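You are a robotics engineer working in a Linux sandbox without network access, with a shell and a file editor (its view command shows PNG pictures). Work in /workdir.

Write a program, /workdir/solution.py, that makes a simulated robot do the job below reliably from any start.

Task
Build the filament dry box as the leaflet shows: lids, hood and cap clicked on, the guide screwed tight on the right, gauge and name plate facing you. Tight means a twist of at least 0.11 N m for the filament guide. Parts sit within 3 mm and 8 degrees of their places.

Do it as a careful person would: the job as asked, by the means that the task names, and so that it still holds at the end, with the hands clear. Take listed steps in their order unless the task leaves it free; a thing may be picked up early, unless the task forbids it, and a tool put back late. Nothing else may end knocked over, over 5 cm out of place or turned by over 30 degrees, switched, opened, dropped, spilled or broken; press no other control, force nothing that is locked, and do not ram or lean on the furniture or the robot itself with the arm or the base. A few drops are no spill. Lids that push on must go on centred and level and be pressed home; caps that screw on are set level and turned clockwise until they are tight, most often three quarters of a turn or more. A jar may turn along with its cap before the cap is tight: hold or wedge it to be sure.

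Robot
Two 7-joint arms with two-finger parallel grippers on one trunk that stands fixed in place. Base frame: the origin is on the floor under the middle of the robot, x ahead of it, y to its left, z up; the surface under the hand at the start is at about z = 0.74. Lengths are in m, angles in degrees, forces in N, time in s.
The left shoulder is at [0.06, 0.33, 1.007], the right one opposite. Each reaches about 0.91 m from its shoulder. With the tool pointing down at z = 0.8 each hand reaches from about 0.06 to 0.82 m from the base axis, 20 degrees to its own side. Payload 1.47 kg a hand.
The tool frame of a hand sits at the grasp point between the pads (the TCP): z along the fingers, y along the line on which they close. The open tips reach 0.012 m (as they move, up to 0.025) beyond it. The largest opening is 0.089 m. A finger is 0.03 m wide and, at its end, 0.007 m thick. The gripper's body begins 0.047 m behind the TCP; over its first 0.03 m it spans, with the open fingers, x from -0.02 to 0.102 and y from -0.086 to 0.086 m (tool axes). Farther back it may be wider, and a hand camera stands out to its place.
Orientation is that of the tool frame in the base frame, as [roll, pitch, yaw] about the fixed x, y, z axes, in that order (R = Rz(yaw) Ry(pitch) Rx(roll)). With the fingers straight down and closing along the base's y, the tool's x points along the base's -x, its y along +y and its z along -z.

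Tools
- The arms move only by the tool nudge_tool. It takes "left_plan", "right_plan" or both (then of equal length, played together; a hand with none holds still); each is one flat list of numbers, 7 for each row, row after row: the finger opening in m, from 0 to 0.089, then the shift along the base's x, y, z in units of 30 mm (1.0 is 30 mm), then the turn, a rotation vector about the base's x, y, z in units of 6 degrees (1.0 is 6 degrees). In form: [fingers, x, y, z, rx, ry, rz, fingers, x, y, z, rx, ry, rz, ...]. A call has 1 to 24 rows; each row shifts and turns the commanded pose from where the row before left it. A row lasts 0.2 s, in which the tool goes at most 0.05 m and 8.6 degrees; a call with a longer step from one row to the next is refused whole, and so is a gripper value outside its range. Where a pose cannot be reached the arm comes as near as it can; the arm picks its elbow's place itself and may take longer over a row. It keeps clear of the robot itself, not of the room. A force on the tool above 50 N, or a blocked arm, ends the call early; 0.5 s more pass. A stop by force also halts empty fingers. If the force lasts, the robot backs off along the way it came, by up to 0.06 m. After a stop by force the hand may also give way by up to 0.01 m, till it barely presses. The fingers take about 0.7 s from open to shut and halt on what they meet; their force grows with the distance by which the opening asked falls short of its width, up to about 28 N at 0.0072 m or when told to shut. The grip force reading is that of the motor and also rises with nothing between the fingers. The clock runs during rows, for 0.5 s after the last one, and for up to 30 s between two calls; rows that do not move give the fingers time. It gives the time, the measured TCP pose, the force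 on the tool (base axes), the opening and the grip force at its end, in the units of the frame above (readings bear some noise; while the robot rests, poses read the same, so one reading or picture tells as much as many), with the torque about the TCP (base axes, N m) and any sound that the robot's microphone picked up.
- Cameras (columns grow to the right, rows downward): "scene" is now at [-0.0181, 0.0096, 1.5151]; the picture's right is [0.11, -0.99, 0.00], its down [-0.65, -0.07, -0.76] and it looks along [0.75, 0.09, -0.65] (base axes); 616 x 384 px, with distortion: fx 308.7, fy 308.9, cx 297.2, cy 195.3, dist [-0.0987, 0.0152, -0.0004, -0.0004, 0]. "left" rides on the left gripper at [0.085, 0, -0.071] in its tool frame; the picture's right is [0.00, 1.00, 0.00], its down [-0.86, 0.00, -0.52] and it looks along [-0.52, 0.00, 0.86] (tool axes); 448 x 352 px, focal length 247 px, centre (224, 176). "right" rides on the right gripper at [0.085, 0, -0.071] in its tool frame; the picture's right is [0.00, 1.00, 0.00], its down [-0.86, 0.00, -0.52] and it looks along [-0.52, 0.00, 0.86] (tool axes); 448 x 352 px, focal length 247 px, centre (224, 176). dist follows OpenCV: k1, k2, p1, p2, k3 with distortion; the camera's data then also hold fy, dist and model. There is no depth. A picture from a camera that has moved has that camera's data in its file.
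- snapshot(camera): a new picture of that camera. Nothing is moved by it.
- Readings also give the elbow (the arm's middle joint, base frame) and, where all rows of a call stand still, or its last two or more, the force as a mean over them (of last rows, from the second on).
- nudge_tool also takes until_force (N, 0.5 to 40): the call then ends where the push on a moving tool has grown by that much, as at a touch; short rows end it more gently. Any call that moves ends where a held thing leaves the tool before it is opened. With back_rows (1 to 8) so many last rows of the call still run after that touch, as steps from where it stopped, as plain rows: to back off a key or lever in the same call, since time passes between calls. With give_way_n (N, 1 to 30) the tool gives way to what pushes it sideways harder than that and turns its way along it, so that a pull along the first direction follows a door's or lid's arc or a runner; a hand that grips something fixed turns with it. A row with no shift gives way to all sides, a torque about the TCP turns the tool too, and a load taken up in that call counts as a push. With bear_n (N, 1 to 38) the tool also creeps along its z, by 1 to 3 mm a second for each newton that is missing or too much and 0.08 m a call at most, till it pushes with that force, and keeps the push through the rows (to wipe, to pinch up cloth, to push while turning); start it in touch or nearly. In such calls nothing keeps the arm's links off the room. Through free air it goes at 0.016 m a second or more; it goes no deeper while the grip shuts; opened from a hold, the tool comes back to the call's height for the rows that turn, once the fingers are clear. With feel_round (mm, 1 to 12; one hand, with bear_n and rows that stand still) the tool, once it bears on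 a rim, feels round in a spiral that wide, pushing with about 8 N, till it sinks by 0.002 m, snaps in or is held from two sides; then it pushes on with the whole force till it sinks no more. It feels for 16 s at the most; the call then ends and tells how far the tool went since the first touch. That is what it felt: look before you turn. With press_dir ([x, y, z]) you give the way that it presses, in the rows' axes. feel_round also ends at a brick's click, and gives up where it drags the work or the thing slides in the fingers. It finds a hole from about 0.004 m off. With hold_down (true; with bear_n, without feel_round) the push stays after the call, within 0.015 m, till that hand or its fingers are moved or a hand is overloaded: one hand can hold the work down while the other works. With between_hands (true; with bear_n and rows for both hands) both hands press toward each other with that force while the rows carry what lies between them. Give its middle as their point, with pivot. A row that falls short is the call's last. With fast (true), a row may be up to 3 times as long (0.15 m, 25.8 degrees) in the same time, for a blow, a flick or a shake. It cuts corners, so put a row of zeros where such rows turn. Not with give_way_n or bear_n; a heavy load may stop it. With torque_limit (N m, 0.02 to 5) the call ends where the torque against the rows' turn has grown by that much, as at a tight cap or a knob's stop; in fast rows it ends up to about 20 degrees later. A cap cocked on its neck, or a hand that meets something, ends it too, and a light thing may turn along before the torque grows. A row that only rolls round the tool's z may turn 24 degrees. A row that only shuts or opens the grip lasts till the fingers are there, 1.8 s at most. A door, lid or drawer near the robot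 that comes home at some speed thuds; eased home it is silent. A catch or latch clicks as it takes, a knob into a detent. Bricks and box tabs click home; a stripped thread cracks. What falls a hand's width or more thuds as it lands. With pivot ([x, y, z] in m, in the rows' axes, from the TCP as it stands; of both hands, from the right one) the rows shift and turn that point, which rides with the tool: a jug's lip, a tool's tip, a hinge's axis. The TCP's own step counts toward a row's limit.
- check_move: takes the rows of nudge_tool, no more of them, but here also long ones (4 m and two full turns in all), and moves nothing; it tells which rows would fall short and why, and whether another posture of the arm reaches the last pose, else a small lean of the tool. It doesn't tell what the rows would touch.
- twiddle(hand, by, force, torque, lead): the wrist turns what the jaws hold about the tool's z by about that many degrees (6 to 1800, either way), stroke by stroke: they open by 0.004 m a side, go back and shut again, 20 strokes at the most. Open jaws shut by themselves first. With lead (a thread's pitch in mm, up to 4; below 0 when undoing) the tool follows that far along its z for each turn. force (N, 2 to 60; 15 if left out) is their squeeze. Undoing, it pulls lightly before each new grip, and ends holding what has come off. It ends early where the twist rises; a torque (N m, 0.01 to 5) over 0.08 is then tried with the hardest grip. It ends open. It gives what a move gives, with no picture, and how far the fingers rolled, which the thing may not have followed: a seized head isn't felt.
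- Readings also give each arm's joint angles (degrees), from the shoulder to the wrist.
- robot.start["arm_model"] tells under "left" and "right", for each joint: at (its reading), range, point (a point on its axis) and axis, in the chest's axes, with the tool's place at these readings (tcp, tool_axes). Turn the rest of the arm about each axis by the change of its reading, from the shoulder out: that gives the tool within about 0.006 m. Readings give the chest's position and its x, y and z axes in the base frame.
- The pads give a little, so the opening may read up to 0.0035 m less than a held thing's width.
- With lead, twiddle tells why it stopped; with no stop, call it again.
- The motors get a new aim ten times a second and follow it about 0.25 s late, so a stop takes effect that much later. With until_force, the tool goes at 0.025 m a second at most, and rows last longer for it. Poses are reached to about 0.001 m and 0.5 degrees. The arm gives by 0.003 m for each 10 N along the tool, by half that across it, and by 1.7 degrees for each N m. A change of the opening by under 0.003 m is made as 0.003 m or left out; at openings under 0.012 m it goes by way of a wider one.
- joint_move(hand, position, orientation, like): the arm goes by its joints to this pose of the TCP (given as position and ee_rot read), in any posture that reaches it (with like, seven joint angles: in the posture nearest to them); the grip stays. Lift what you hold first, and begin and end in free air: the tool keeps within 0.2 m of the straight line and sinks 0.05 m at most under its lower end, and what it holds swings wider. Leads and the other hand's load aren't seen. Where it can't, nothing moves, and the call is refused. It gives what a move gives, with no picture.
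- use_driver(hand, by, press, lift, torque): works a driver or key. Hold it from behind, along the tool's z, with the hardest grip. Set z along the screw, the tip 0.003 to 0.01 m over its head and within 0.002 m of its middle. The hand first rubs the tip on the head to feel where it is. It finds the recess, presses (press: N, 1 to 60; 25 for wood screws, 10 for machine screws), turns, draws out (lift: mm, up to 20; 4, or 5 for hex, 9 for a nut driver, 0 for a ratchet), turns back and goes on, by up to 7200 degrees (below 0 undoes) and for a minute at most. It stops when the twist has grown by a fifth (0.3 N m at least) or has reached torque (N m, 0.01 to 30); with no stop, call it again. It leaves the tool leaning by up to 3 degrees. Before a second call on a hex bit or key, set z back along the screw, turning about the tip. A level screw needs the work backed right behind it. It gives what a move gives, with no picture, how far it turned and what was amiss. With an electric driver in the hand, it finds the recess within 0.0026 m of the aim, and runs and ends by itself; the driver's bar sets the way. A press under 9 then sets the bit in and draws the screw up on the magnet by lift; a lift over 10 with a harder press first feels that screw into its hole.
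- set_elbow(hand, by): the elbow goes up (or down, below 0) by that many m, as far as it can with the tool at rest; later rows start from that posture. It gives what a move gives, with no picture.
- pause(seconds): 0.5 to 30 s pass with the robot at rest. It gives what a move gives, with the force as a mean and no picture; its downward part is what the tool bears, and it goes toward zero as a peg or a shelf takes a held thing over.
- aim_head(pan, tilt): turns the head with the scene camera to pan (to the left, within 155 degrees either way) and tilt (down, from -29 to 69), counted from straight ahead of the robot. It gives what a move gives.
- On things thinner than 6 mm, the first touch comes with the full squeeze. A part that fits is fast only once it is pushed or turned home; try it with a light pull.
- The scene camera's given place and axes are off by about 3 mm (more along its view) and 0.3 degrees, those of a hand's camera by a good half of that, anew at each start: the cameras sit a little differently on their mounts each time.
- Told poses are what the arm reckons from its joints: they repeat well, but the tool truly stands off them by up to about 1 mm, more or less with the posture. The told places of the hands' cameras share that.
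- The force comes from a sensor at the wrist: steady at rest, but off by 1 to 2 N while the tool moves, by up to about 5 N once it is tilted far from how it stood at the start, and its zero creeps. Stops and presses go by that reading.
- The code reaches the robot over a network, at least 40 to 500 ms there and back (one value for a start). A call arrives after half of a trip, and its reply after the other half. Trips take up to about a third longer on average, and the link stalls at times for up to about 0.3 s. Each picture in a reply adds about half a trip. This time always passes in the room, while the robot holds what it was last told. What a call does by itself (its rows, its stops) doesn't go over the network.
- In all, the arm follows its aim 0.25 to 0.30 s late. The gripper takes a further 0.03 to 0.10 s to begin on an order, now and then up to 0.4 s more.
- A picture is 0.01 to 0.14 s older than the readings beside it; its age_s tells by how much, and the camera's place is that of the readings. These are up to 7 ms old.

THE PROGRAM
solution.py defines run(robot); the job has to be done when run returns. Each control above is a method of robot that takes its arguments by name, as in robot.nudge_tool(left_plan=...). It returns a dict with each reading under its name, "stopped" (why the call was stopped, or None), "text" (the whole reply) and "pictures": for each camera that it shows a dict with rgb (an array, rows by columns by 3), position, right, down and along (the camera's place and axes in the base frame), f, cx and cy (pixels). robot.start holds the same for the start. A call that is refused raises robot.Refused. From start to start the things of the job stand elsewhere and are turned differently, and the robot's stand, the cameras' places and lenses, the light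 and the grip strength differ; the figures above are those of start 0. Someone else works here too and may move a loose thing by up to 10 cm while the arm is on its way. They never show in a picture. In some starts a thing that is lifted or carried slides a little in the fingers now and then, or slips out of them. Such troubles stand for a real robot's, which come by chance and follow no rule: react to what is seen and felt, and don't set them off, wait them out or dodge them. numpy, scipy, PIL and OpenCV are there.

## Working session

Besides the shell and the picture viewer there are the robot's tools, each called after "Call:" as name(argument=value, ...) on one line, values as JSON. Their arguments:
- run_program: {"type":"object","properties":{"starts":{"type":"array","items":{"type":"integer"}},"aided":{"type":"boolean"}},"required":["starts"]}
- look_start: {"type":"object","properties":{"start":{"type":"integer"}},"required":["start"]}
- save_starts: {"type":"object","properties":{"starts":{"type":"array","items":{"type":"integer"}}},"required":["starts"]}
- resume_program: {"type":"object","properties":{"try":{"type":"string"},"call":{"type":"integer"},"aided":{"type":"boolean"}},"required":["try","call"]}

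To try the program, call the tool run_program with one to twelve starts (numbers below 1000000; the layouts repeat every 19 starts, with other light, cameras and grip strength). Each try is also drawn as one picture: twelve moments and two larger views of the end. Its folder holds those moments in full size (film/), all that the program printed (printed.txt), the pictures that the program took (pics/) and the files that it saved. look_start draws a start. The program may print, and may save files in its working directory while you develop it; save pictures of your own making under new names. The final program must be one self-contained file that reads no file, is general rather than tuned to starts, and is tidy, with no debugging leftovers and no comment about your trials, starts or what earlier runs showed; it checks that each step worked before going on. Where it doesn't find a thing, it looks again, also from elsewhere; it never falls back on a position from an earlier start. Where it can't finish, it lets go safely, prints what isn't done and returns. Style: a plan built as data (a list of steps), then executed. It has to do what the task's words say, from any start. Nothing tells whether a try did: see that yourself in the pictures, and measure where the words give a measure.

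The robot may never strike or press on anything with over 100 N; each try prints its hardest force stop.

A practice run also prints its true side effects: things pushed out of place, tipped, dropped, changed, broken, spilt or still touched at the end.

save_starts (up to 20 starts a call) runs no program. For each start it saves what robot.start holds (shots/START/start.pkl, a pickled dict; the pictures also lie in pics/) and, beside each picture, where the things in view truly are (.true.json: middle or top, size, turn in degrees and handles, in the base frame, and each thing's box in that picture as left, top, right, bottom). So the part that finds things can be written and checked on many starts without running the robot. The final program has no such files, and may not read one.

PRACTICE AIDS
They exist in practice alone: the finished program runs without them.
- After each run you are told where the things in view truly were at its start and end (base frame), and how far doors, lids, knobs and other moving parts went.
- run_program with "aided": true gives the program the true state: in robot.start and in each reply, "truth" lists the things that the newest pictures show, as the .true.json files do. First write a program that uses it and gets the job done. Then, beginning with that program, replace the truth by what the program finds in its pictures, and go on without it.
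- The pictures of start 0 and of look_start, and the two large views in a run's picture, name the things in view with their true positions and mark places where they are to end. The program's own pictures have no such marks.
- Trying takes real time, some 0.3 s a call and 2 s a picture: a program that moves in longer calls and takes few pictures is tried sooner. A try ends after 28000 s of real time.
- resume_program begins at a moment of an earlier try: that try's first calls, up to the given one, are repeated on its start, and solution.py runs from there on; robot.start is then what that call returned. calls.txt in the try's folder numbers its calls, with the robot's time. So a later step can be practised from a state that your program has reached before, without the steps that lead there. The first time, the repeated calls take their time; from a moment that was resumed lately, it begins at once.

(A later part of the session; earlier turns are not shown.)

```bash
cd /workdir && ls -la . src dev && wc -l src/* dev/* && cat src/a_geom.py src/b_kin.py
```

```text
.:
total 92
drwxr-xr-x  9 agent agent  4096 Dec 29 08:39 .
drwxr-xr-x 22 root  root   4096 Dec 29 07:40 ..
drwxr-xr-x  2 agent agent  4096 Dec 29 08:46 __pycache__
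drwxr-xr-x  2 agent agent  4096 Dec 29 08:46 dev
drwxr-xr-x  2 agent agent  4096 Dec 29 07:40 pics
drwxr-xr-x 18 agent agent  4096 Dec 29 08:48 runs
drwxr-xr-x 21 agent agent  4096 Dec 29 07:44 shots
-rw-r--r--  1 agent agent 56607 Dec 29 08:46 solution.py
drwxr-xr-x  2 agent agent  4096 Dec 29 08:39 src
drwxr-xr-x  3 agent agent  4096 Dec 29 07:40 start0

dev:
total 80
drwxr-xr-x 2 agent agent 4096 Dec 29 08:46 .
drwxr-xr-x 9 agent agent 4096 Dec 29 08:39 ..
-rw-r--r-- 1 agent agent 4394 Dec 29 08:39 aid.py
-rw-r--r-- 1 agent agent 1777 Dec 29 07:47 base0.py
-rw-r--r-- 1 agent agent 2598 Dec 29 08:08 base1.py
-rwxr-xr-x 1 agent agent  193 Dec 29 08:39 build.sh
-rw-r--r-- 1 agent agent 1487 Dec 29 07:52 cam.py
-rw-r--r-- 1 agent agent 2465 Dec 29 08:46 colstats.py
-rw-r--r-- 1 agent agent 2459 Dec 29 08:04 fitfoot.py
-rw-r--r-- 1 agent agent 4077 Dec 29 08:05 fitparts.py
-rw-r--r-- 1 agent agent  952 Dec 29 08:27 fitspool.py
-rw-r--r-- 1 agent agent 3174 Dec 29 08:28 lib.py
-rw-r--r-- 1 agent agent  658 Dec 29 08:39 main1.py
-rw-r--r-- 1 agent agent  591 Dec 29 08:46 main2.py
-rw-r--r-- 1 agent agent  955 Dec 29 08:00 ov.py
-rw-r--r-- 1 agent agent 1174 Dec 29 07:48 sheet.py
-rw-r--r-- 1 agent agent 1591 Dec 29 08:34 testhood.py
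-rw-r--r-- 1 agent agent 1571 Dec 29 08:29 testplan.py
-rw-r--r-- 1 agent agent  696 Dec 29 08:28 world.py

src:
total 76
drwxr-xr-x 2 agent agent  4096 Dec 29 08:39 .
drwxr-xr-x 9 agent agent  4096 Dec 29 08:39 ..
-rw-r--r-- 1 agent agent  1753 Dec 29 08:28 a_geom.py
-rw-r--r-- 1 agent agent  4244 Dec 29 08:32 b_kin.py
-rw-r--r-- 1 agent agent  6160 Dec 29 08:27 c_shape.py
-rw-r--r-- 1 agent agent  1923 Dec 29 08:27 d_models.py
-rw-r--r-- 1 agent agent  5872 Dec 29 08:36 d_parts.py
-rw-r--r-- 1 agent agent  7202 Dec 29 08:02 e_view.py
-rw-r--r-- 1 agent agent 11750 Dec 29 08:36 f_plan.py
-rw-r--r-- 1 agent agent  3653 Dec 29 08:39 g_arm.py
-rw-r--r-- 1 agent agent  8369 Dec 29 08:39 j_job.py
   76 src/a_geom.py
   76 src/b_kin.py
  132 src/c_shape.py
   45 src/d_models.py
  112 src/d_parts.py
  142 src/e_view.py
  221 src/f_plan.py
   89 src/g_arm.py
  175 src/j_job.py
   53 dev/aid.py
   33 dev/base0.py
   38 dev/base1.py
    4 dev/build.sh
   28 dev/cam.py
   34 dev/colstats.py
   29 dev/fitfoot.py
   46 dev/fitparts.py
   12 dev/fitspool.py
   53 dev/lib.py
   11 dev/main1.py
    9 dev/main2.py
   15 dev/ov.py
   18 dev/sheet.py
   21 dev/testhood.py
   20 dev/testplan.py
   12 dev/world.py
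 1504 total
import collections
import functools
import itertools

import cv2
import numpy as np
from scipy import ndimage
from scipy.spatial.transform import Rotation

HANDS = ("left", "right")
X, Y, Z = np.eye(3)


class Trouble(Exception):
    """A step did not work out; the job looks again and tries once more."""


# ---------------------------------------------------------------- frames

def frame(p=(0, 0, 0), R=None):
    T = np.eye(4)
    T[:3, 3] = p
    if R is not None:
        T[:3, :3] = R
    return T


def turn(axis, degrees):
    return frame(R=Rotation.from_rotvec(np.asarray(axis, float) * np.radians(degrees)).as_matrix())


def shift(x=0.0, y=0.0, z=0.0):
    return frame((x, y, z))


def inverse(T):
    return frame(-T[:3, :3].T @ T[:3, 3], T[:3, :3].T)


def apply(T, points):
    return np.asarray(points, float) @ T[:3, :3].T + T[:3, 3]


def about(point, axis, degrees):
    return frame(point) @ turn(axis, degrees) @ frame(-np.asarray(point))


def unit(v):
    return v / (np.linalg.norm(v, axis=-1, keepdims=True) + 1e-12)


def angle_between(a, b):
    return float(np.degrees(np.arccos(np.clip(unit(a) @ unit(b), -1, 1))))


def heading(v):
    return float(np.degrees(np.arctan2(v[1], v[0])))


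def wrap(degrees, period=360.0):
    return (degrees + period / 2) % period - period / 2


def distance(A, B):
    return float(np.linalg.norm(A[:3, 3] - B[:3, 3]))


def twist_between(A, B):
    """Rotation vector, in degrees and base axes, that turns A into B."""
    return Rotation.from_matrix(B[:3, :3] @ A[:3, :3].T).as_rotvec(degrees=True)


def tool_axes(azimuth, lean):
    """Tool leaning `lean` from straight down toward `azimuth`, its camera on that side."""
    return turn(Z, azimuth) @ turn(Y, -lean) @ turn(X, 180)


# ---------------------------------------------------------------- arm kinematics

class Kinematics:
    """Forward and inverse kinematics of one arm, for many postures at once (degrees)."""

    STIFF = np.array([0.0, 0.04, 0.4, 0.0, 0.2, 0.0, 0.02])

    def __init__(self, start, hand):
        model = start["arm_model"][hand]
        chest = frame(start["chest position"], np.array(start["chest axes"]).T)
        self.zero = np.array(model["at"], float)
        self.low, self.high = np.array(model["range"], float).T
        self.points = apply(chest, model["point"])
        self.axes = unit(np.array(model["axis"]) @ chest[:3, :3].T)
        self.tool = chest @ frame(model["tcp"], Rotation.from_matrix(np.array(model["tool_axes"]).T).as_matrix())
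        self.shoulder = self.points[0]
        self.side = np.sign(self.shoulder[1])
        self.cross = np.array([np.cross(np.eye(3), a) for a in self.axes])

    def forward(self, q):
        """Tool frames, and each joint's point and axis."""
        q = np.atleast_2d(q)
        n = len(q)
        angle = np.radians(q - self.zero)
        R, t = np.tile(np.eye(3), (n, 1, 1)), np.zeros((n, 3))
        points, axes = np.empty((n, 7, 3)), np.empty((n, 7, 3))
        for j, K in enumerate(self.cross):
            points[:, j], axes[:, j] = R @ self.points[j] + t, R @ self.axes[j]
            a = angle[:, j, None, None]
            R = R @ (np.eye(3) + np.sin(a) * K + (1 - np.cos(a)) * (K @ K))
            t = points[:, j] - R @ self.points[j]
        T = np.tile(np.eye(4), (n, 1, 1))
        T[:, :3, :3], T[:, :3, 3] = R @ self.tool[:3, :3], R @ self.tool[:3, 3] + t
        return T, points, axes

    def _linearise(self, q, goals):
        T, points, axes = self.forward(q)
        spin = Rotation.from_matrix(goals[:, :3, :3] @ T[:, :3, :3].transpose(0, 2, 1)).as_rotvec()
        error = np.concatenate([goals[:, :3, 3] - T[:, :3, 3], 0.3 * spin], axis=1)
        J = np.concatenate([np.cross(axes, T[:, None, :3, 3] - points), 0.3 * axes], axis=2)
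        return error, J.transpose(0, 2, 1)

    def solve(self, goals, q, rounds=12, rest=None):
        """Damped least squares from the postures q; the free elbow is drawn toward `rest`."""
        q = np.array(q, float)
        for k in range(rounds):
            error, J = self._linearise(q, goals)
            back = J.transpose(0, 2, 1) @ np.linalg.inv(J @ J.transpose(0, 2, 1) + 2e-4 * np.eye(6))
            wish = np.radians(rest - q) * self.STIFF if rest is not None and k < rounds - 6 else 0 * q
            step = wish + (back @ (error - (J @ wish[..., None])[..., 0])[..., None])[..., 0]
            step /= np.maximum(1.0, np.abs(step).max(axis=1, keepdims=True) / 0.5)
            q = np.clip(q + np.degrees(step), self.low + 4, self.high - 4)
        error, J = self._linearise(q, goals)
        ease = np.sqrt(np.abs(np.linalg.eigvalsh(J @ J.transpose(0, 2, 1))[:, 0]))
        return q, np.where(np.linalg.norm(error, axis=1) < 0.0008, ease, 0.0)

    def postures(self, goals, rest):
        """A posture like `rest` for each goal, and its ease (zero out of reach)."""
        q = np.tile(np.array(rest, float), (len(goals), 1))
        out = goals[:, :3, 3] - 0.2 * goals[:, :3, 2] - self.shoulder
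        q[:, 0] -= self.side * np.degrees(np.arctan2(out[:, 1], out[:, 0]))
        local = self.forward(q)[0][:, :3, :3].transpose(0, 2, 1) @ goals[:, :3, :3]
        roll = np.degrees(np.arctan2(local[:, 1, 0] - local[:, 0, 1], local[:, 0, 0] + local[:, 1, 1]))
        q[:, 6] = np.clip(roll * np.sign(self.axes[6] @ self.tool[:3, 2]), -160, 160)
        return self.solve(goals, q, rounds=26, rest=np.array(rest, float))

    def balls(self, q):
        """Centres and radii of balls that cover the elbow, forearm and wrist."""
        T, points, axes = self.forward(q)
        elbow, wrist, flange = points[:, 3], points[:, 4], points[:, 6]
        back = axes[:, 4] * np.sign(((elbow - wrist) * axes[:, 4]).sum(axis=1, keepdims=True))
        centres = [elbow, wrist] + [wrist + back * d for d in (0.07, 0.14, 0.21, 0.28)]
        centres += [flange - T[:, :3, 2] * d for d in (0.04, 0.11)]
        return np.stack(centres, axis=1), np.array([0.08, 0.075, 0.07, 0.06, 0.06, 0.06, 0.055, 0.06])
```

```bash
cd /workdir && cat src/c_shape.py src/d_models.py src/d_parts.py
```

```text
# ---------------------------------------------------------------- solids

class Solid:
    """A box, or a cylinder or tube along its z, with its place in the owner's frame (metres).

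    It looks "drawn" (its edges show), "plain" (they do not) or "glass" (it hides nothing either).
    """

    def __init__(self, is_round, T, half, look="drawn", bore=-1.0):
        self.is_round, self.T, self.half, self.look, self.bore = is_round, T, np.array(half, float), look, bore
        self.back = inverse(T)

    def clearance(self, points):
        p = np.abs(apply(self.back, points))
        if self.is_round:
            r = np.hypot(p[..., 0], p[..., 1])
            d = np.stack([np.maximum(r - self.half[0], self.bore - r), p[..., 2] - self.half[2]], axis=-1)
        else:
            d = p - self.half
        return np.linalg.norm(np.maximum(d, 0), axis=-1) + np.minimum(d.max(axis=-1), 0)

    def hides(self, eye, points, grow):
        """Whether the line of sight to each point runs through the solid."""
        o, half = apply(self.back, eye), self.half + grow
        d = apply(self.back, points) - o
        d = np.where(np.abs(d) < 1e-9, 1e-9, d)
        a, b = (-half - o) / d, (half - o) / d
        near, far = np.minimum(a, b).max(axis=1), np.maximum(a, b).min(axis=1)
        if self.is_round:
            dd, od = (d[:, :2] ** 2).sum(axis=1), d[:, :2] @ o[:2]
            root = np.sqrt(np.maximum(od ** 2 - dd * (o[:2] @ o[:2] - half[0] ** 2), 0))
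            near, far = np.maximum(near, (-od - root) / dd), np.minimum(far, (-od + root) / dd)
        return np.minimum(far, 1.0) > np.maximum(near, 0.0)

    def edges(self, eye, step):
        """Points on the edges and outline, with their directions."""
        r, _, h = self.half
        if self.is_round:
            e = apply(self.back, eye)
            runs = [circle(0, 0, z, radius, step) for z in (-h, h) for radius in (r, self.bore) if radius > 0]
            spread = np.arccos(min(1.0, r / max(np.hypot(e[0], e[1]), 1e-9)))
            for a in np.arctan2(e[1], e[0]) + np.array([-spread, spread]):
                runs.append(line((r * np.cos(a), r * np.sin(a), -h), (r * np.cos(a), r * np.sin(a), h), step))
        else:
            corners = self.half * list(itertools.product((-1, 1), repeat=3))
            runs = [line(a, b, step) for a, b in itertools.combinations(corners, 2) if (a != b).sum() == 1]
        runs = np.vstack(runs)
        return np.hstack([apply(self.T, runs[:, :3]), runs[:, 3:] @ self.T[:3, :3].T])

    def surface(self, step):
        """Points spread over the surface."""
        ticks = [np.linspace(-h, h, int(np.ceil(2 * h / step)) + 1) for h in self.half]
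        p = np.array(list(itertools.product(*ticks)))
        p = p[(np.abs(p) >= self.half - 1e-9).any(axis=1)]
        if self.is_round:
            p[:, :2] = unit(p[:, :2]) * np.abs(p[:, :2]).max(axis=1, keepdims=True)
        return apply(self.T, p)


def line(a, b, step):
    a, b = np.asarray(a, float), np.asarray(b, float)
    n = max(1, int(np.linalg.norm(b - a) / step))
    return np.hstack([a + (b - a) * ((np.arange(n) + 0.5) / n)[:, None], np.tile(unit(b - a), (n, 1))])


def circle(x, y, z, r, step):
    a = np.linspace(0, 2 * np.pi, max(12, int(2 * np.pi * r / step)), endpoint=False)
    return np.c_[x + r * np.cos(a), y + r * np.sin(a), z + 0 * a, -np.sin(a), np.cos(a), 0 * a]


def box(xs, ys, zs, look="drawn"):
    """A box from its extents in millimetres."""
    spans = np.array([xs, ys, zs], float) / 1000
    return Solid(False, frame(spans.mean(axis=1)), np.abs(spans[:, 1] - spans[:, 0]) / 2, look)


def cylinder(radius, zs, x=0.0, y=0.0, look="drawn", bore=-1000.0):
    """An upright cylinder from its measures in millimetres."""
    return Solid(True, frame(np.array([x, y, sum(zs) / 2]) / 1000),
                 np.array([radius, radius, abs(zs[1] - zs[0]) / 2]) / 1000, look, bore / 1000)


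def drum(radius, xs, bore=-1000.0):
    """A cylinder that lies along x."""
    upright = cylinder(radius, xs, bore=bore)
    return Solid(True, turn(Y, 90) @ upright.T, upright.half, bore=upright.bore)


def rectangle(x, y, half_x, half_y, z):
    corners = [(x + a * half_x, y + b * half_y, z) for a, b in ((-1, -1), (1, -1), (1, 1), (-1, 1))]
    return list(zip(corners, corners[1:] + corners[:1]))


def walls(x, y, outer, inner, zs, look):
    """The four walls between two rectangles, given by their half sizes."""
    return [wall for s in (-1, 1) for wall in (
        box((x + s * inner[0], x + s * outer[0]), (y - outer[1], y + outer[1]), zs, look),
        box((x - outer[0], x + outer[0]), (y + s * inner[1], y + s * outer[1]), zs, look))]


class Shape:
    """Solids, and further lines (two ends) and level circles (x, y, z, radius) in millimetres."""

    def __init__(self, solids, lines=(), circles=(), clear=False):
        self.solids, self.clear = solids, clear
        self.lines = np.array(lines, float) / 1000
        self.circles = np.array(circles, float) / 1000
        self.corners = np.vstack([s.surface(1.0) if not s.is_round else s.surface(s.half[0] / 2) for s in solids])
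        self.low, self.high = self.corners.min(axis=0), self.corners.max(axis=0)
        self.middle = (self.low + self.high) / 2
        self.radius = np.linalg.norm(self.corners - self.middle, axis=1).max()

    def clearance(self, T, points):
        local = apply(inverse(T), points)
        return np.min([s.clearance(local) for s in self.solids], axis=0)

    def hides(self, T, eye, points, grow):
        back = inverse(T)
        eye, points = apply(back, eye), apply(back, points)
        return np.any([s.hides(eye, points, grow) for s in self.solids if s.look != "glass"], axis=0)

    def edges(self, T, eye, step):
        local_eye = apply(inverse(T), eye)
        runs = [s.edges(local_eye, step) for s in self.solids if s.look == "drawn"]
        runs += [line(a, b, step) for a, b in self.lines] + [circle(*c, step) for c in self.circles]
        runs = np.vstack(runs)
        return apply(T, runs[:, :3]), runs[:, 3:] @ T[:3, :3].T

    def surface(self, step):
        return np.vstack([s.surface(step) for s in self.solids])


# ---------------------------------------------------------------- the hand

TABLE = 0.74
OPEN = 0.089
MOUNT = frame((0.085, 0, -0.071), np.array([[0, 1, 0], [-0.85535, 0, -0.51805], [-0.51805, 0, 0.85535]]).T)


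def finger_tip(gap):
    """How far the finger tips reach beyond the TCP; they swing on links."""
    return float(np.sqrt(0.055 ** 2 - (gap / 2 - 0.009) ** 2) - 0.030)


def hand_parts(gap):
    """The solids of a hand at this opening, each with the room it is to keep and its grain."""
    g, t = gap * 500, finger_tip(gap) * 1000
    parts = [(cylinder(57, (-160, -76)), 0.006, 0.016), (box((50, 103), (-22, 22), (-100, -47)), 0.006, 0.014)]
    for s in (-1, 1):
        parts += [(box((-15, 15), (s * g, s * (g + 7.5)), (t - 14, t)), 0.001, 0.005),
                  (box((-15, 15), (s * g, s * (g + 12)), (t - 37, t - 14)), 0.001, 0.008),
                  (box((-20, 20), (s * g, s * (g + 22)), (t - 51, t - 37)), 0.002, 0.014),
                  (box((-20, 20), (s * g, s * (g + 39)), (-76, t - 51)), 0.003, 0.014)]
    return parts


@functools.lru_cache(None)
def hand_points(gap):
    clouds = [(solid.surface(grain), room) for solid, room, grain in hand_parts(gap)]
    return np.vstack([c for c, _ in clouds]), np.hstack([np.full(len(c), room) for c, room in clouds])


def finger_shape(gap):
    return Shape([solid for solid, _, _ in hand_parts(gap)[2:]])


def finger_outline(gap):
    """The edges of the finger tips as the hand's own camera sees them."""
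    g, t = gap * 500, finger_tip(gap) * 1000 - 1.4
    lines = []
    for s in (-1, 1):
        inner, outer = s * g, s * (g + 7.5)
        lines += [[(14.8, s * (g + 2), t - 0.25), (14.8, outer, t - 0.25)], [(12, inner, t), (-12, inner, t)],
                  [(-14.6, inner, t - 2), (-14.6, inner, t - 26)], [(14.8, outer, t), (14.8, outer, t - 13)]]
    return Shape([box((-1, 1), (-1, 1), (t - 1, t), "plain")], lines, clear=True)


# ---------------------------------------------------------------- the parts

Grasp = collections.namedtuple("Grasp", "T width cost")


def pinches(at, width, reach, leans, depth=3.0, cost=0.0, sides=(0, 180)):
    """Grasps that close along the y of the frame `at` on its origin, coming from its z.

    The lowest corner of the pads ends `reach` mm past that origin, at each lean of the tool.
    """
    grasps = []
    for side, lean in itertools.product(sides, leans):
        sin, cos = abs(np.sin(np.radians(lean))), max(np.cos(np.radians(lean)), 1e-3)
        deep = np.clip((reach - 15 * sin) / cos, depth, reach)
        aside = np.sign(lean) * np.clip((reach - deep * cos) / max(sin, 1e-3) - 15, -11, 0)
        pad = shift(aside / 1000, 0, finger_tip(width / 1000) - deep / 1000)
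        grasps.append(Grasp(at @ tool_axes(side, lean) @ inverse(pad), width / 1000, cost + abs(lean - 15) / 60))
    return grasps


def mm(x=0.0, y=0.0, z=0.0):
    return shift(x / 1000, y / 1000, z / 1000)


class Kind:
    """A sort of part: its shape, the turns that leave it the same, and the ways to grip it."""

    def __init__(self, name, shape, turns=(frame(),), grasps=(), axis=None, hauls=()):
        self.name, self.shape, self.turns, self.axis = name, shape, np.array(turns), axis
        self.grasps, self.hauls = grasps, hauls
        self.points = shape.surface(min(0.012, shape.radius / 4))


def foot_shape():
    solids = [box((-54.7, 54.8), (-106.5, 106.5), (0, 10), "plain"), box((-74.8, -54), (-107.5, 107.5), (0, 9))]
    lines, circles = rectangle(0, 0, 49.4, 101.4, 10), []
    for x, y, outer, inner, top, lip in ((0, 0, (54.8, 106.5), (49.4, 101.4), 17, 14.4),
                                         (-26, -75, (10.6, 20.6), (7.4, 17.4), 17.8, 16.3),
                                         (-65.8, 0, (7.6, 28.5), (4.7, 25.4), 16.3, 14.8)):
        solids += walls(x, y, outer, inner, (9, lip), "plain")
        solids += walls(x, y, outer, np.array(outer) - 1.5, (lip, top), "plain")
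        lines += rectangle(x, y, *outer, top) + rectangle(x, y, *inner, lip)
    lines += rectangle(0, 0, 55.5, 107.8, 1)
    for x, y in RINGS:
        solids.append(cylinder(18.6, (10, 17.7), x, y, "glass", bore=15.5))
        circles += [(x, y, 17.7, 18.6), (x, y, 15.7, 15.5)]
    for x, y in itertools.product((-31, 31), (-34, 34)):
        solids += [box((x - 3, x + 3), (y + s * 4.5, y + s * 10), (10, 31.5)) for s in (-1, 1)]
        solids.append(box((x - 3, x + 3), (y - 10, y + 10), (10, 22.5)))
    return Shape(solids, lines, circles)


def hood_shape():
    solids = [box((-49, 49), (-101, 101), (146.5, 149.5)), box((-6, 6), (-30, 30), (149.5, 172)),
              cylinder(8.3, (149.5, 151.5), 0, -72), cylinder(4.3, (151.5, 160), 0, -72)]
    solids += [box((a * 46, a * 49), (b * 98, b * 101), (9, 146.5)) for a in (-1, 1) for b in (-1, 1)]
    solids += walls(0, 0, (49, 101), (46, 98), (0, 9), "drawn") + walls(0, 0, (49, 101), (46, 98), (9, 146.5), "glass")
    return Shape(solids)


RINGS = ((22, 77), (22, -77), (-22, 77))
ROUND = [turn(Z, a) for a in range(0, 360, 15)]
LEANS = (0, 8, 15, 22, 30, 38, 45)
CROSSWISE = turn(Z, 90)

FOOT = Kind("foot", foot_shape())
ROLLER = Kind("roller", Shape([drum(10, (-24, 24)), drum(4, (-34, 34)), drum(14, (-26.5, -24)), drum(14, (24, 26.5))]),
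              [turn(Z, 0), turn(Z, 180)], pinches(frame(), 20, 13, (0, 8, 15, 21, 26), sides=(0,)), X)
POT = Kind("pot", Shape([cylinder(15, (0, 33.5)), cylinder(12, (33.5, 39.5))], circles=[(0, 0, 39.5, 9.3)]),
           ROUND, pinches(mm(z=27), 30, 10, LEANS, sides=(0,)), Z)
LID = Kind("lid", Shape([cylinder(15.7, (0, 10.5))]), ROUND, pinches(mm(z=8), 31.4, 6.3, LEANS, sides=(0,)), Z)
GAUGE = Kind("gauge", Shape([box((-7, 7), (-17, 17), (0, 32))]),
             grasps=pinches(mm(z=26) @ CROSSWISE, 14, 12, (-15, 0, 15, 30), cost=0.1)
             + pinches(mm(z=28), 34, 6.5, (-15,) + LEANS))
PLATE = Kind("name plate", Shape([box((-4, 4), (-25, 25), (0, 24))]),
             grasps=pinches(mm(z=18) @ CROSSWISE, 8, 7, (-15, 0, 15, 30))
             + pinches(mm(z=18), 50, 9, (-15,) + LEANS))
SPOOL = Kind("spool", Shape([drum(52, (-19, 19), 26), drum(60, (-22, -19), 26), drum(60, (19, 22), 26)]),
             [turn(Z, a) @ turn(X, b) for a in (0, 180) for b in range(-60, 61, 20)],
             pinches(mm(z=45) @ CROSSWISE, 44, 15, (0,), sides=(0,))
             + [g for s in (-1, 1) for g in pinches(mm(-20.5, s * 38.8), 42.4, 18.3, (60,), 12.4, -0.3, (0,))], X)
HOOD = Kind("hood", hood_shape(),
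            grasps=pinches(mm(z=164), 60, 12, range(-75, 76, 15), depth=8)
            + pinches(mm(z=169), 60, 11, (-90, 90), depth=10)
            + pinches(mm(z=164) @ CROSSWISE, 12, 12, (0, 15, 30), cost=0.2),
            hauls=[g for a in (-1, 1) for b in (-1, 1) for g in pinches(
                mm(a * 20, b * 99.5, 8) @ turn(X, 180) @ turn(Z, 90 + a * 90), 3, 16, (30, 42), 10, sides=(0,))]
            + [g for a in (-20, 20) for g in pinches(mm(z=173) @ turn(Z, a), 61, 16, (90,), 16)])
GUIDE = Kind("guide", Shape([cylinder(11.8, (0, 11)), cylinder(13, (11, 21)), cylinder(5, (21, 30))]),
             ROUND, pinches(mm(z=16), 26, 11, LEANS, depth=5, sides=(0,)), Z)
CAP = Kind("cap", Shape([cylinder(9, (0, 16))]), ROUND, pinches(mm(z=11), 18, 8, LEANS, sides=(0,)), Z)

ROLLER_HOLDER = Shape([box((-38, 38), (-25, 35), (-22.5, -17.5))]
                      + [box((s * 28, s * 35), (-11, 11), (-17.5, 0.5)) for s in (-1, 1)])
SPOOL_HOLDER = Shape([box((-30, 30), (-52, 52), (-66, -39))])


class Thing:
    """A part or an obstacle, and where it was last seen."""

    def __init__(self, kind, T):
        self.kind, self.T = kind, T
        self.seat = None

    @property
    def body(self):
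        return self.kind.shape, self.T

    @property
    def centre(self):
        return apply(self.T, self.kind.shape.middle)
```

```bash
cd /workdir && cat src/e_view.py src/f_plan.py
```

```text
# ---------------------------------------------------------------- pictures

class View:
    """A picture, its camera's frame (right, down, along) and what blocks its sight."""

    def __init__(self, picture, T=None, blockers=()):
        axes = np.array([picture["right"], picture["down"], picture["along"]]).T
        self.T = frame(picture["position"], axes) if T is None else T
        self.blockers = list(blockers)
        self.rgb = cv2.GaussianBlur(np.asarray(picture["rgb"], np.float32), (0, 0), 0.6)
        self.K = np.array([[picture["f"], 0, picture["cx"] - 0.5],
                           [0, picture.get("fy", picture["f"]), picture["cy"] - 0.5], [0, 0, 1]])
        self.dist = np.array(picture.get("dist", np.zeros(5)), float)

    @property
    def eye(self):
        return self.T[:3, 3]

    def project(self, points):
        c = apply(inverse(self.T), np.atleast_2d(points))
        n = c[:, :2] / np.maximum(c[:, 2:], 1e-3)
        r2 = np.minimum((n ** 2).sum(axis=1, keepdims=True), 3.0)
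        return n * (1 + self.dist[0] * r2 + self.dist[1] * r2 ** 2) * np.diag(self.K)[:2] + self.K[:2, 2]

    def on_level(self, pixels, z):
        """Where the rays through these pixels meet the level z."""
        n = cv2.undistortPoints(np.array(pixels, float).reshape(-1, 1, 2), self.K, self.dist)[:, 0]
        rays = np.c_[n, np.ones(len(n))] @ self.T[:3, :3].T
        return self.eye + rays * (z - self.eye[2]) / np.minimum(rays[:, 2:], -1e-3)

    def shows(self, points, others=(), border=3):
        """Which points are inside the picture and not behind a hand or one of `others`."""
        points = np.atleast_2d(points)
        uv = self.project(points)
        seen = ((uv >= border) & (uv < np.array(self.rgb.shape[1::-1]) - 1 - border)).all(axis=1)
        for shape, T in self.blockers:
            seen &= ~shape.hides(T, self.eye, points, 0.0012)
        for shape, T in others:
            seen &= ~shape.hides(T, self.eye, points, 0.0002)
        return seen

    def colours(self, uv, image=None):
        image = self.rgb if image is None else image
        uv = np.asarray(uv, np.float32)
        flat = uv.reshape(-1, uv.shape[-2], 2)
        values = cv2.remap(image, flat[..., 0], flat[..., 1], cv2.INTER_LINEAR, borderMode=cv2.BORDER_REPLICATE)
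        return values.reshape(uv.shape[:-1] + image.shape[2:])


class Outline:
    """The visible edges of a shape in a view, and the contrast found across each of them."""

    TICK = 0.5

    def __init__(self, view, shape, T, others, span):
        depth = np.linalg.norm(apply(T, shape.middle) - view.eye)
        points, along = shape.edges(T, view.eye, 2.5 * depth / view.K[0, 0])
        self.whole = np.ones(len(points), bool) if shape.clear else ~shape.hides(T, view.eye, points, -0.0002)
        self.keep = self.whole & view.shows(points, others)
        self.view, self.points = view, points[self.keep]
        self.offsets = np.arange(-span, span + self.TICK / 2, self.TICK)
        if len(self.points) == 0:
            return
        self.uv = view.project(self.points)
        tangent = unit(view.project(self.points + 1e-4 * along[self.keep]) - self.uv)
        self.normal = tangent[:, ::-1] * [1, -1]
        across = self.uv[:, None] + self.normal[:, None] * np.r_[-span - 0.5, self.offsets, span + 0.5][:, None]
        profile = np.mean([view.colours(across + k * tangent[:, None]) for k in (-1, 0, 1)], axis=0)
        level = ndimage.uniform_filter1d(profile.mean(axis=2), 13, axis=1)[:, 1:-1]
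        self.contrast = np.linalg.norm(profile[:, 2:] - profile[:, :-2], axis=2) / (level + 25)
        self.merit = self.contrast ** 2 / (self.contrast ** 2 + 0.08 ** 2)

    def slopes(self, moves):
        """Pixels across the edge for one unit of each move."""
        return np.stack([((self.view.project(apply(m(0.01), self.points)) - self.uv) * self.normal).sum(axis=1) * 100
                         for m in moves], axis=1)

    def nearest_edge(self, width):
        """Offset of the likeliest edge across each point, and its weight."""
        c = self.contrast
        peak = (c[:, 1:-1] >= c[:, :-2]) & (c[:, 1:-1] > c[:, 2:])
        score = peak * np.sqrt(c[:, 1:-1]) * np.exp(-0.5 * (self.offsets[1:-1] / width) ** 2)
        rows, k = np.arange(len(c)), score.argmax(axis=1) + 1
        a, b, d = c[rows, k - 1], c[rows, k], c[rows, k + 1]
        offset = self.offsets[k] + self.TICK * np.clip(0.5 * (a - d) / np.minimum(a - 2 * b + d, -1e-9), -0.5, 0.5)
        return offset, self.merit[rows, k] * (score.max(axis=1) > 0)


def slide(axis, reach):
    """A freedom of a fit: a shift along an axis, of about `reach` metres."""
    return lambda centre: lambda u: frame(np.asarray(axis) * reach * u)


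def swivel(axis, reach):
    """A freedom of a fit: a turn about an axis through the thing, of about `reach` degrees."""
    return lambda centre: lambda u: about(centre, axis, reach * u)


def align(views, shape, T, freedoms, others=(), search=True):
    """Moves a shape within its freedoms until its edges lie on those of the views.

    Gives the pose, the share of its edges that found contrast, and the share in sight.
    """
    moves = [f(apply(T, shape.middle)) for f in freedoms]
    start, total = T, np.zeros(len(moves))

    def outlines(span):
        pose = start
        for move, u in zip(moves, total):
            pose = move(u) @ pose
        found = [Outline(v, shape, pose, others, span) for v in views]
        return pose, [o for o in found if len(o.points) >= 8]

    for scale in (1.0, 0.3) if search else ():
        T, lines = outlines(26 if scale == 1.0 else 9)
        if not lines:
            return T, 0.0, 0.0
        slopes = np.vstack([o.slopes(moves) for o in lines])
        ticks = int(min(15, 2500 ** (1 / len(moves)))) | 1
        grid = scale * np.array(list(itertools.product(np.linspace(-1, 1, ticks), repeat=len(moves))))
        coarse = scale * np.sqrt((slopes ** 2).mean(axis=0)).max() / (ticks - 1) / Outline.TICK
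        merit = ndimage.gaussian_filter1d(np.vstack([o.merit for o in lines]), max(0.7 * coarse, 0.5), axis=1)
        some = np.arange(0, len(merit), 1 + len(merit) // 500)
        index = np.rint(grid @ slopes[some].T / Outline.TICK + merit.shape[1] // 2).astype(int)
        score = merit[some, np.clip(index, 0, merit.shape[1] - 1)].mean(axis=1)
        total += grid[np.argmax(score * (1 - 0.03 * ((total + grid) ** 2).sum(axis=1)))]
    for width in (2.0, 1.3, 1.0, 0.8, None):
        T, lines = outlines(5)
        if not lines:
            return T, 0.0, 0.0
        offset, weight = np.hstack([o.nearest_edge(width or 1.0) for o in lines])
        if width is None:
            return (T, float(np.mean(weight * (np.abs(offset) < 1.0))),
                    max(o.keep.sum() / o.whole.sum() for o in lines))
        slopes, step = np.vstack([o.slopes(moves) for o in lines]), np.zeros(len(moves))
        for _ in range(4):
            w = weight / (1 + ((offset - slopes @ step) / (0.7 * width)) ** 2) ** 2
            step = np.linalg.solve(slopes.T @ (slopes * w[:, None]) + 4 * np.eye(len(moves)),
                                   slopes.T @ (w * offset) - 4 * total)
        total += step


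# ---------------------------------------------------------------- planning

Hold = collections.namedtuple("Hold", "hand grasp tool q cost")
Access = collections.namedtuple("Access", "hold opening way")
Transfer = collections.namedtuple("Transfer", "pick place goal")
HOVER = 0.065
PICK_MARGINS = (0.012, 0.007, 0.004, 0.0025)
PLACE_MARGINS = (0.006, 0.003, 0.0018)
POSTURES = ((0, 20, 0, 90, 0, 50, 0), (10, 50, -15, 90, -130, 60, 0), (-10, 50, 15, 90, 130, 60, 0))


def crowded(points, room, bodies):
    """Whether any of the points comes nearer to a body than its room allows."""
    low, high = points.min(axis=0), points.max(axis=0)
    room = np.broadcast_to(room, len(points))
    for shape, T in bodies:
        centre, reach = apply(T, shape.middle), shape.radius + room.max()
        if (centre + reach > low).all() and (centre - reach < high).all():
            near = np.linalg.norm(points - centre, axis=1) < reach
            if near.any() and (shape.clearance(T, points[near]) < room[near]).any():
                return True
    return False


def hand_hits(tool, gap, bodies, extra=0.0):
    points, room = hand_points(round(gap, 4))
    points = apply(tool, points)
    return bool((points[:, 2] - room - extra < TABLE).any()) or crowded(points, room + extra, bodies)


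def between(A, B, share, long_way=False):
    """A pose on the way from A to B: a turn about the vertical, a tilt and a straight shift."""
    R = B[:3, :3] @ A[:3, :3].T
    yaw = np.degrees(np.arctan2(R[1, 0] - R[0, 1], R[0, 0] + R[1, 1]))
    tilt = twist_between(turn(Z, yaw) @ A, B)
    yaw -= 360 * np.sign(yaw) * long_way
    tilt = turn(Z, -yaw)[:3, :3] @ tilt
    return frame(A[:3, 3] + share * (B[:3, 3] - A[:3, 3]), (turn(Z, share * yaw) @ turn(tilt, share) @ A)[:3, :3])


def pair_cost(pair):
    a, b = pair
    return a.cost + b.cost + np.abs(a.q - b.q).max() / 300


def pairs(picks, places):
    """Holds at two places with the same hand and grasp, cheapest first."""
    return sorted(((a, b) for a in picks for b in places if a.hand == b.hand and a.grasp is b.grasp), key=pair_cost)


class Planner:
    """Chooses hands, grasps and paths that the arms can reach and that touch nothing."""

    def __init__(self, start):
        self.arms = {hand: Kinematics(start, hand) for hand in HANDS}

    def postures(self, hand, tools):
        """The easiest posture for each tool pose and its cost, which is infinite out of reach."""
        arm = self.arms[hand]
        best, cost = np.zeros((len(tools), 7)), np.full(len(tools), np.inf)
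        out = tools[:, :3, 3] - 0.247 * tools[:, :3, 2] - arm.shoulder
        near = np.linalg.norm(out, axis=1) < 0.72
        level = tools[:, 2, 2] > -0.75
        for rest in POSTURES:
            some = np.flatnonzero(near & (level | (rest is POSTURES[0])))
            if len(some):
                q, ease = arm.postures(tools[some], rest)
                slack = np.minimum(q - arm.low, arm.high - q).min(axis=1)
                price = 0.04 / np.maximum(ease, 1e-9) + 4 / slack + np.abs(q[:, [2, 4, 6]]).sum(axis=1) / 500
                better = (ease > 0.02) & (price < cost[some]) & ~self.too_low(hand, q)
                best[some[better]], cost[some[better]] = q[better], price[better]
        return best, cost

    def too_low(self, hand, q):
        centres, radii = self.arms[hand].balls(q)
        return (centres[..., 2] - radii < TABLE + 0.005).any(axis=1)

    def arm_hits(self, hand, q, bodies):
        centres, radii = self.arms[hand].balls(q)
        return self.too_low(hand, q)[0] or crowded(centres[0], radii, bodies)

    def track(self, hand, q, tools, bodies):
        """The last posture if the arm can follow these poses from q, else None."""
        for tool in tools:
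            found, ease = self.arms[hand].solve(tool[None], q[None], rounds=5)
            if ease[0] < 0.012 or np.abs(found[0] - q).max() > 45 or self.arm_hits(hand, found, bodies):
                return None
            q = found[0]
        return q

    def holds(self, kind, poses, grasps):
        """For each pose of a part, the grasps within reach, cheapest first."""
        found, options = [[] for _ in poses], []
        for grasp, S in itertools.product(grasps, kind.turns):
            tools = np.array(poses) @ S @ grasp.T
            lowest = (tools[:, 2, :3] @ hand_points(round(grasp.width, 4))[0].T).min(axis=1) + tools[:, 2, 3]
            options += [(i, grasp, tools[i]) for i in np.flatnonzero((lowest > TABLE) & (tools[:, 2, 2] < 0.05))]
        for hand in HANDS if options else ():
            for (i, grasp, tool), q, cost in zip(options, *self.postures(hand, np.array([o[2] for o in options]))):
                if np.isfinite(cost):
                    found[i].append(Hold(hand, grasp, tool, q, cost + grasp.cost / 2))
        return [sorted(holds, key=lambda hold: hold.cost) for holds in found]

    def access(self, hold, body, bodies, margins):
        """The widest opening and a direction in which the empty hand comes to this hold or leaves it."""
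        width, tool = hold.grasp.width, hold.tool
        if hand_hits(tool, width + 0.0025, bodies + [body]) or self.arm_hits(hold.hand, hold.q, bodies + [body]):
            return None
        for margin, way in itertools.product(margins, (-tool[:3, 2], Z)):
            opening = min(OPEN, width + 2 * margin)
            path = [frame(way * d) @ tool for d in np.linspace(0, HOVER, 7)]
            if (not any(hand_hits(T, opening, bodies + [body]) for T in path)
                    and self.track(hold.hand, hold.q, path[3::3], bodies) is not None):
                return Access(hold, opening, way)
        return None

    def carry(self, hand, q, start, goal, kind, grip, width, bodies):
        """Tool poses that carry a part, low over all in the way, from one tool pose to above another.

        `grip` is the part's frame in the tool's.
        """
        middle = grip @ frame(kind.shape.middle)
        A, B = start @ middle, goal @ middle
        for long_way in (False, True):
            angle = np.linalg.norm(twist_between(A, B))
            if long_way and angle < 100:
                break
            count = int(max(distance(A, B) / 0.02, abs(360 * long_way - angle) / 8)) + 2
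            line_of = [between(A, B, share, long_way) for share in np.linspace(0, 1, count)]
            heights = []
            for T in line_of:
                tool = frame((0, 0, min(A[2, 3], B[2, 3]) - T[2, 3])) @ T @ inverse(middle)
                for lift in np.arange(0, 0.35, 0.008):
                    raised = shift(z=lift) @ tool
                    points = apply(raised @ grip, kind.points)
                    if not (points[:, 2].min() < TABLE + 0.012 or crowded(points, 0.010, bodies)
                            or hand_hits(raised, width, bodies, 0.008)):
                        break
                heights.append(min(A[2, 3], B[2, 3]) + lift)
            heights[0], heights[-1] = max(heights[0], A[2, 3] + 0.012), max(heights[-1], B[2, 3] + 0.012)
            heights = np.minimum(np.maximum.accumulate(heights), np.maximum.accumulate(heights[::-1])[::-1])
            last = heights[-1]
            heights = ndimage.maximum_filter1d(heights, 3)
            path = [shift(z=z - T[2, 3]) @ T @ inverse(middle) for z, T in zip(np.r_[heights, last], line_of + [B])]
            if self.track(hand, q, [between(start, path[0], 0.5)] + path + [goal], bodies) is not None:
                return path
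        return None

    def transfer(self, kind, start, goal, picks, places, bodies, tries=12):
        """The cheapest pair of holds that takes a part from `start` to `goal` in one grasp."""
        known = {}

        def access(hold, T, margins):
            if id(hold) not in known:
                known[id(hold)] = self.access(hold, (kind.shape, T), bodies, margins)
            return known[id(hold)]

        for a, b in pairs(picks, places):
            place = access(b, goal, PLACE_MARGINS)
            pick = place and access(a, start, PICK_MARGINS)
            if pick:
                grip = inverse(a.grasp.T)
                if self.carry(a.hand, a.q, a.tool, b.tool, kind, grip, a.grasp.width, bodies) is not None:
                    return Transfer(pick, place, goal)
                tries -= 1
                if tries == 0:
                    break
        return None

    def route(self, kind, start, goal, bodies, spots=None):
        """The first transfer on the way to the goal, which may lead by one of the free `spots`."""
        picks, places = self.holds(kind, [start, goal], kind.grasps)
        direct = self.transfer(kind, start, goal, picks, places, bodies)
        if direct or spots is None:
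            return direct
        picks = self.usable(picks, (kind.shape, start), bodies, PICK_MARGINS)
        places = self.usable(places, (kind.shape, goal), bodies, PLACE_MARGINS)
        if not picks or not places:
            return None
        grasps = list({id(hold.grasp): hold.grasp for hold in picks + places}.values())
        options = [(pairs(picks, holds)[:1] + pairs(holds, places)[:1], spot, holds)
                   for spot, holds in zip(spots, self.holds(kind, spots, grasps))]
        options = [(sum(map(pair_cost, legs)) + 2 * distance(start, spot), spot, holds)
                   for legs, spot, holds in options if len(legs) == 2]
        for _, spot, holds in sorted(options, key=lambda option: option[0])[:40]:
            first = self.transfer(kind, start, spot, picks, holds, bodies, 2)
            if first and self.transfer(kind, spot, goal, holds, places, bodies, 3):
                return first
        return None

    def usable(self, holds, body, bodies, margins):
        """The best hold of each grasp and hand that can be come at."""
        found = {}
        for hold in holds:
            key = hold.hand, id(hold.grasp)
            if key not in found and len(found) < 8 and self.access(hold, body, bodies, margins):
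                found[key] = hold
        return list(found.values())

    def haul(self, kind, start, goal, bodies, spots, fits):
        """A slide over the table to a place from which there is a route to the goal."""
        centre = apply(start, kind.shape.middle)
        moves = [(shift(x, y) @ about(centre, Z, a) @ start, 4 * np.hypot(x, y) + abs(a) / 150)
                 for x in np.arange(-0.18, 0.01, 0.03) for y in np.arange(-0.12, 0.13, 0.04) for a in range(-90, 91, 18)]
        moves = [(T, effort) for T, effort in moves if fits(T)]
        poses = [T for T, _ in moves]
        picks = self.usable(self.holds(kind, [start], kind.hauls)[0], (kind.shape, start), bodies, PICK_MARGINS[:2])
        options = [(pair_cost(pair) + later[0].cost * 2 + effort, T, pair)
                   for (T, effort), holds, later in zip(moves, self.holds(kind, poses, kind.hauls),
                                                       self.holds(kind, poses, kind.grasps))
                   for pair in pairs(picks, holds)[:1] if later] if picks and moves else []
        for _, T, (a, b) in sorted(options, key=lambda option: option[0])[:150]:
            path = [between(start, T, share) for share in np.linspace(0, 1, 10)]
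            tools = [P @ a.grasp.T for P in path]
            place = self.access(b, (kind.shape, T), bodies, PICK_MARGINS[:2])
            if (place and not any(crowded(apply(P, kind.points), 0.004, bodies) for P in path[1:])
                    and not any(hand_hits(tool, a.grasp.width, bodies) for tool in tools)
                    and self.track(a.hand, a.q, tools, bodies) is not None and self.route(kind, T, goal, bodies, spots)):
                return Transfer(self.access(a, (kind.shape, start), bodies, PICK_MARGINS), place, T)
        return None
```

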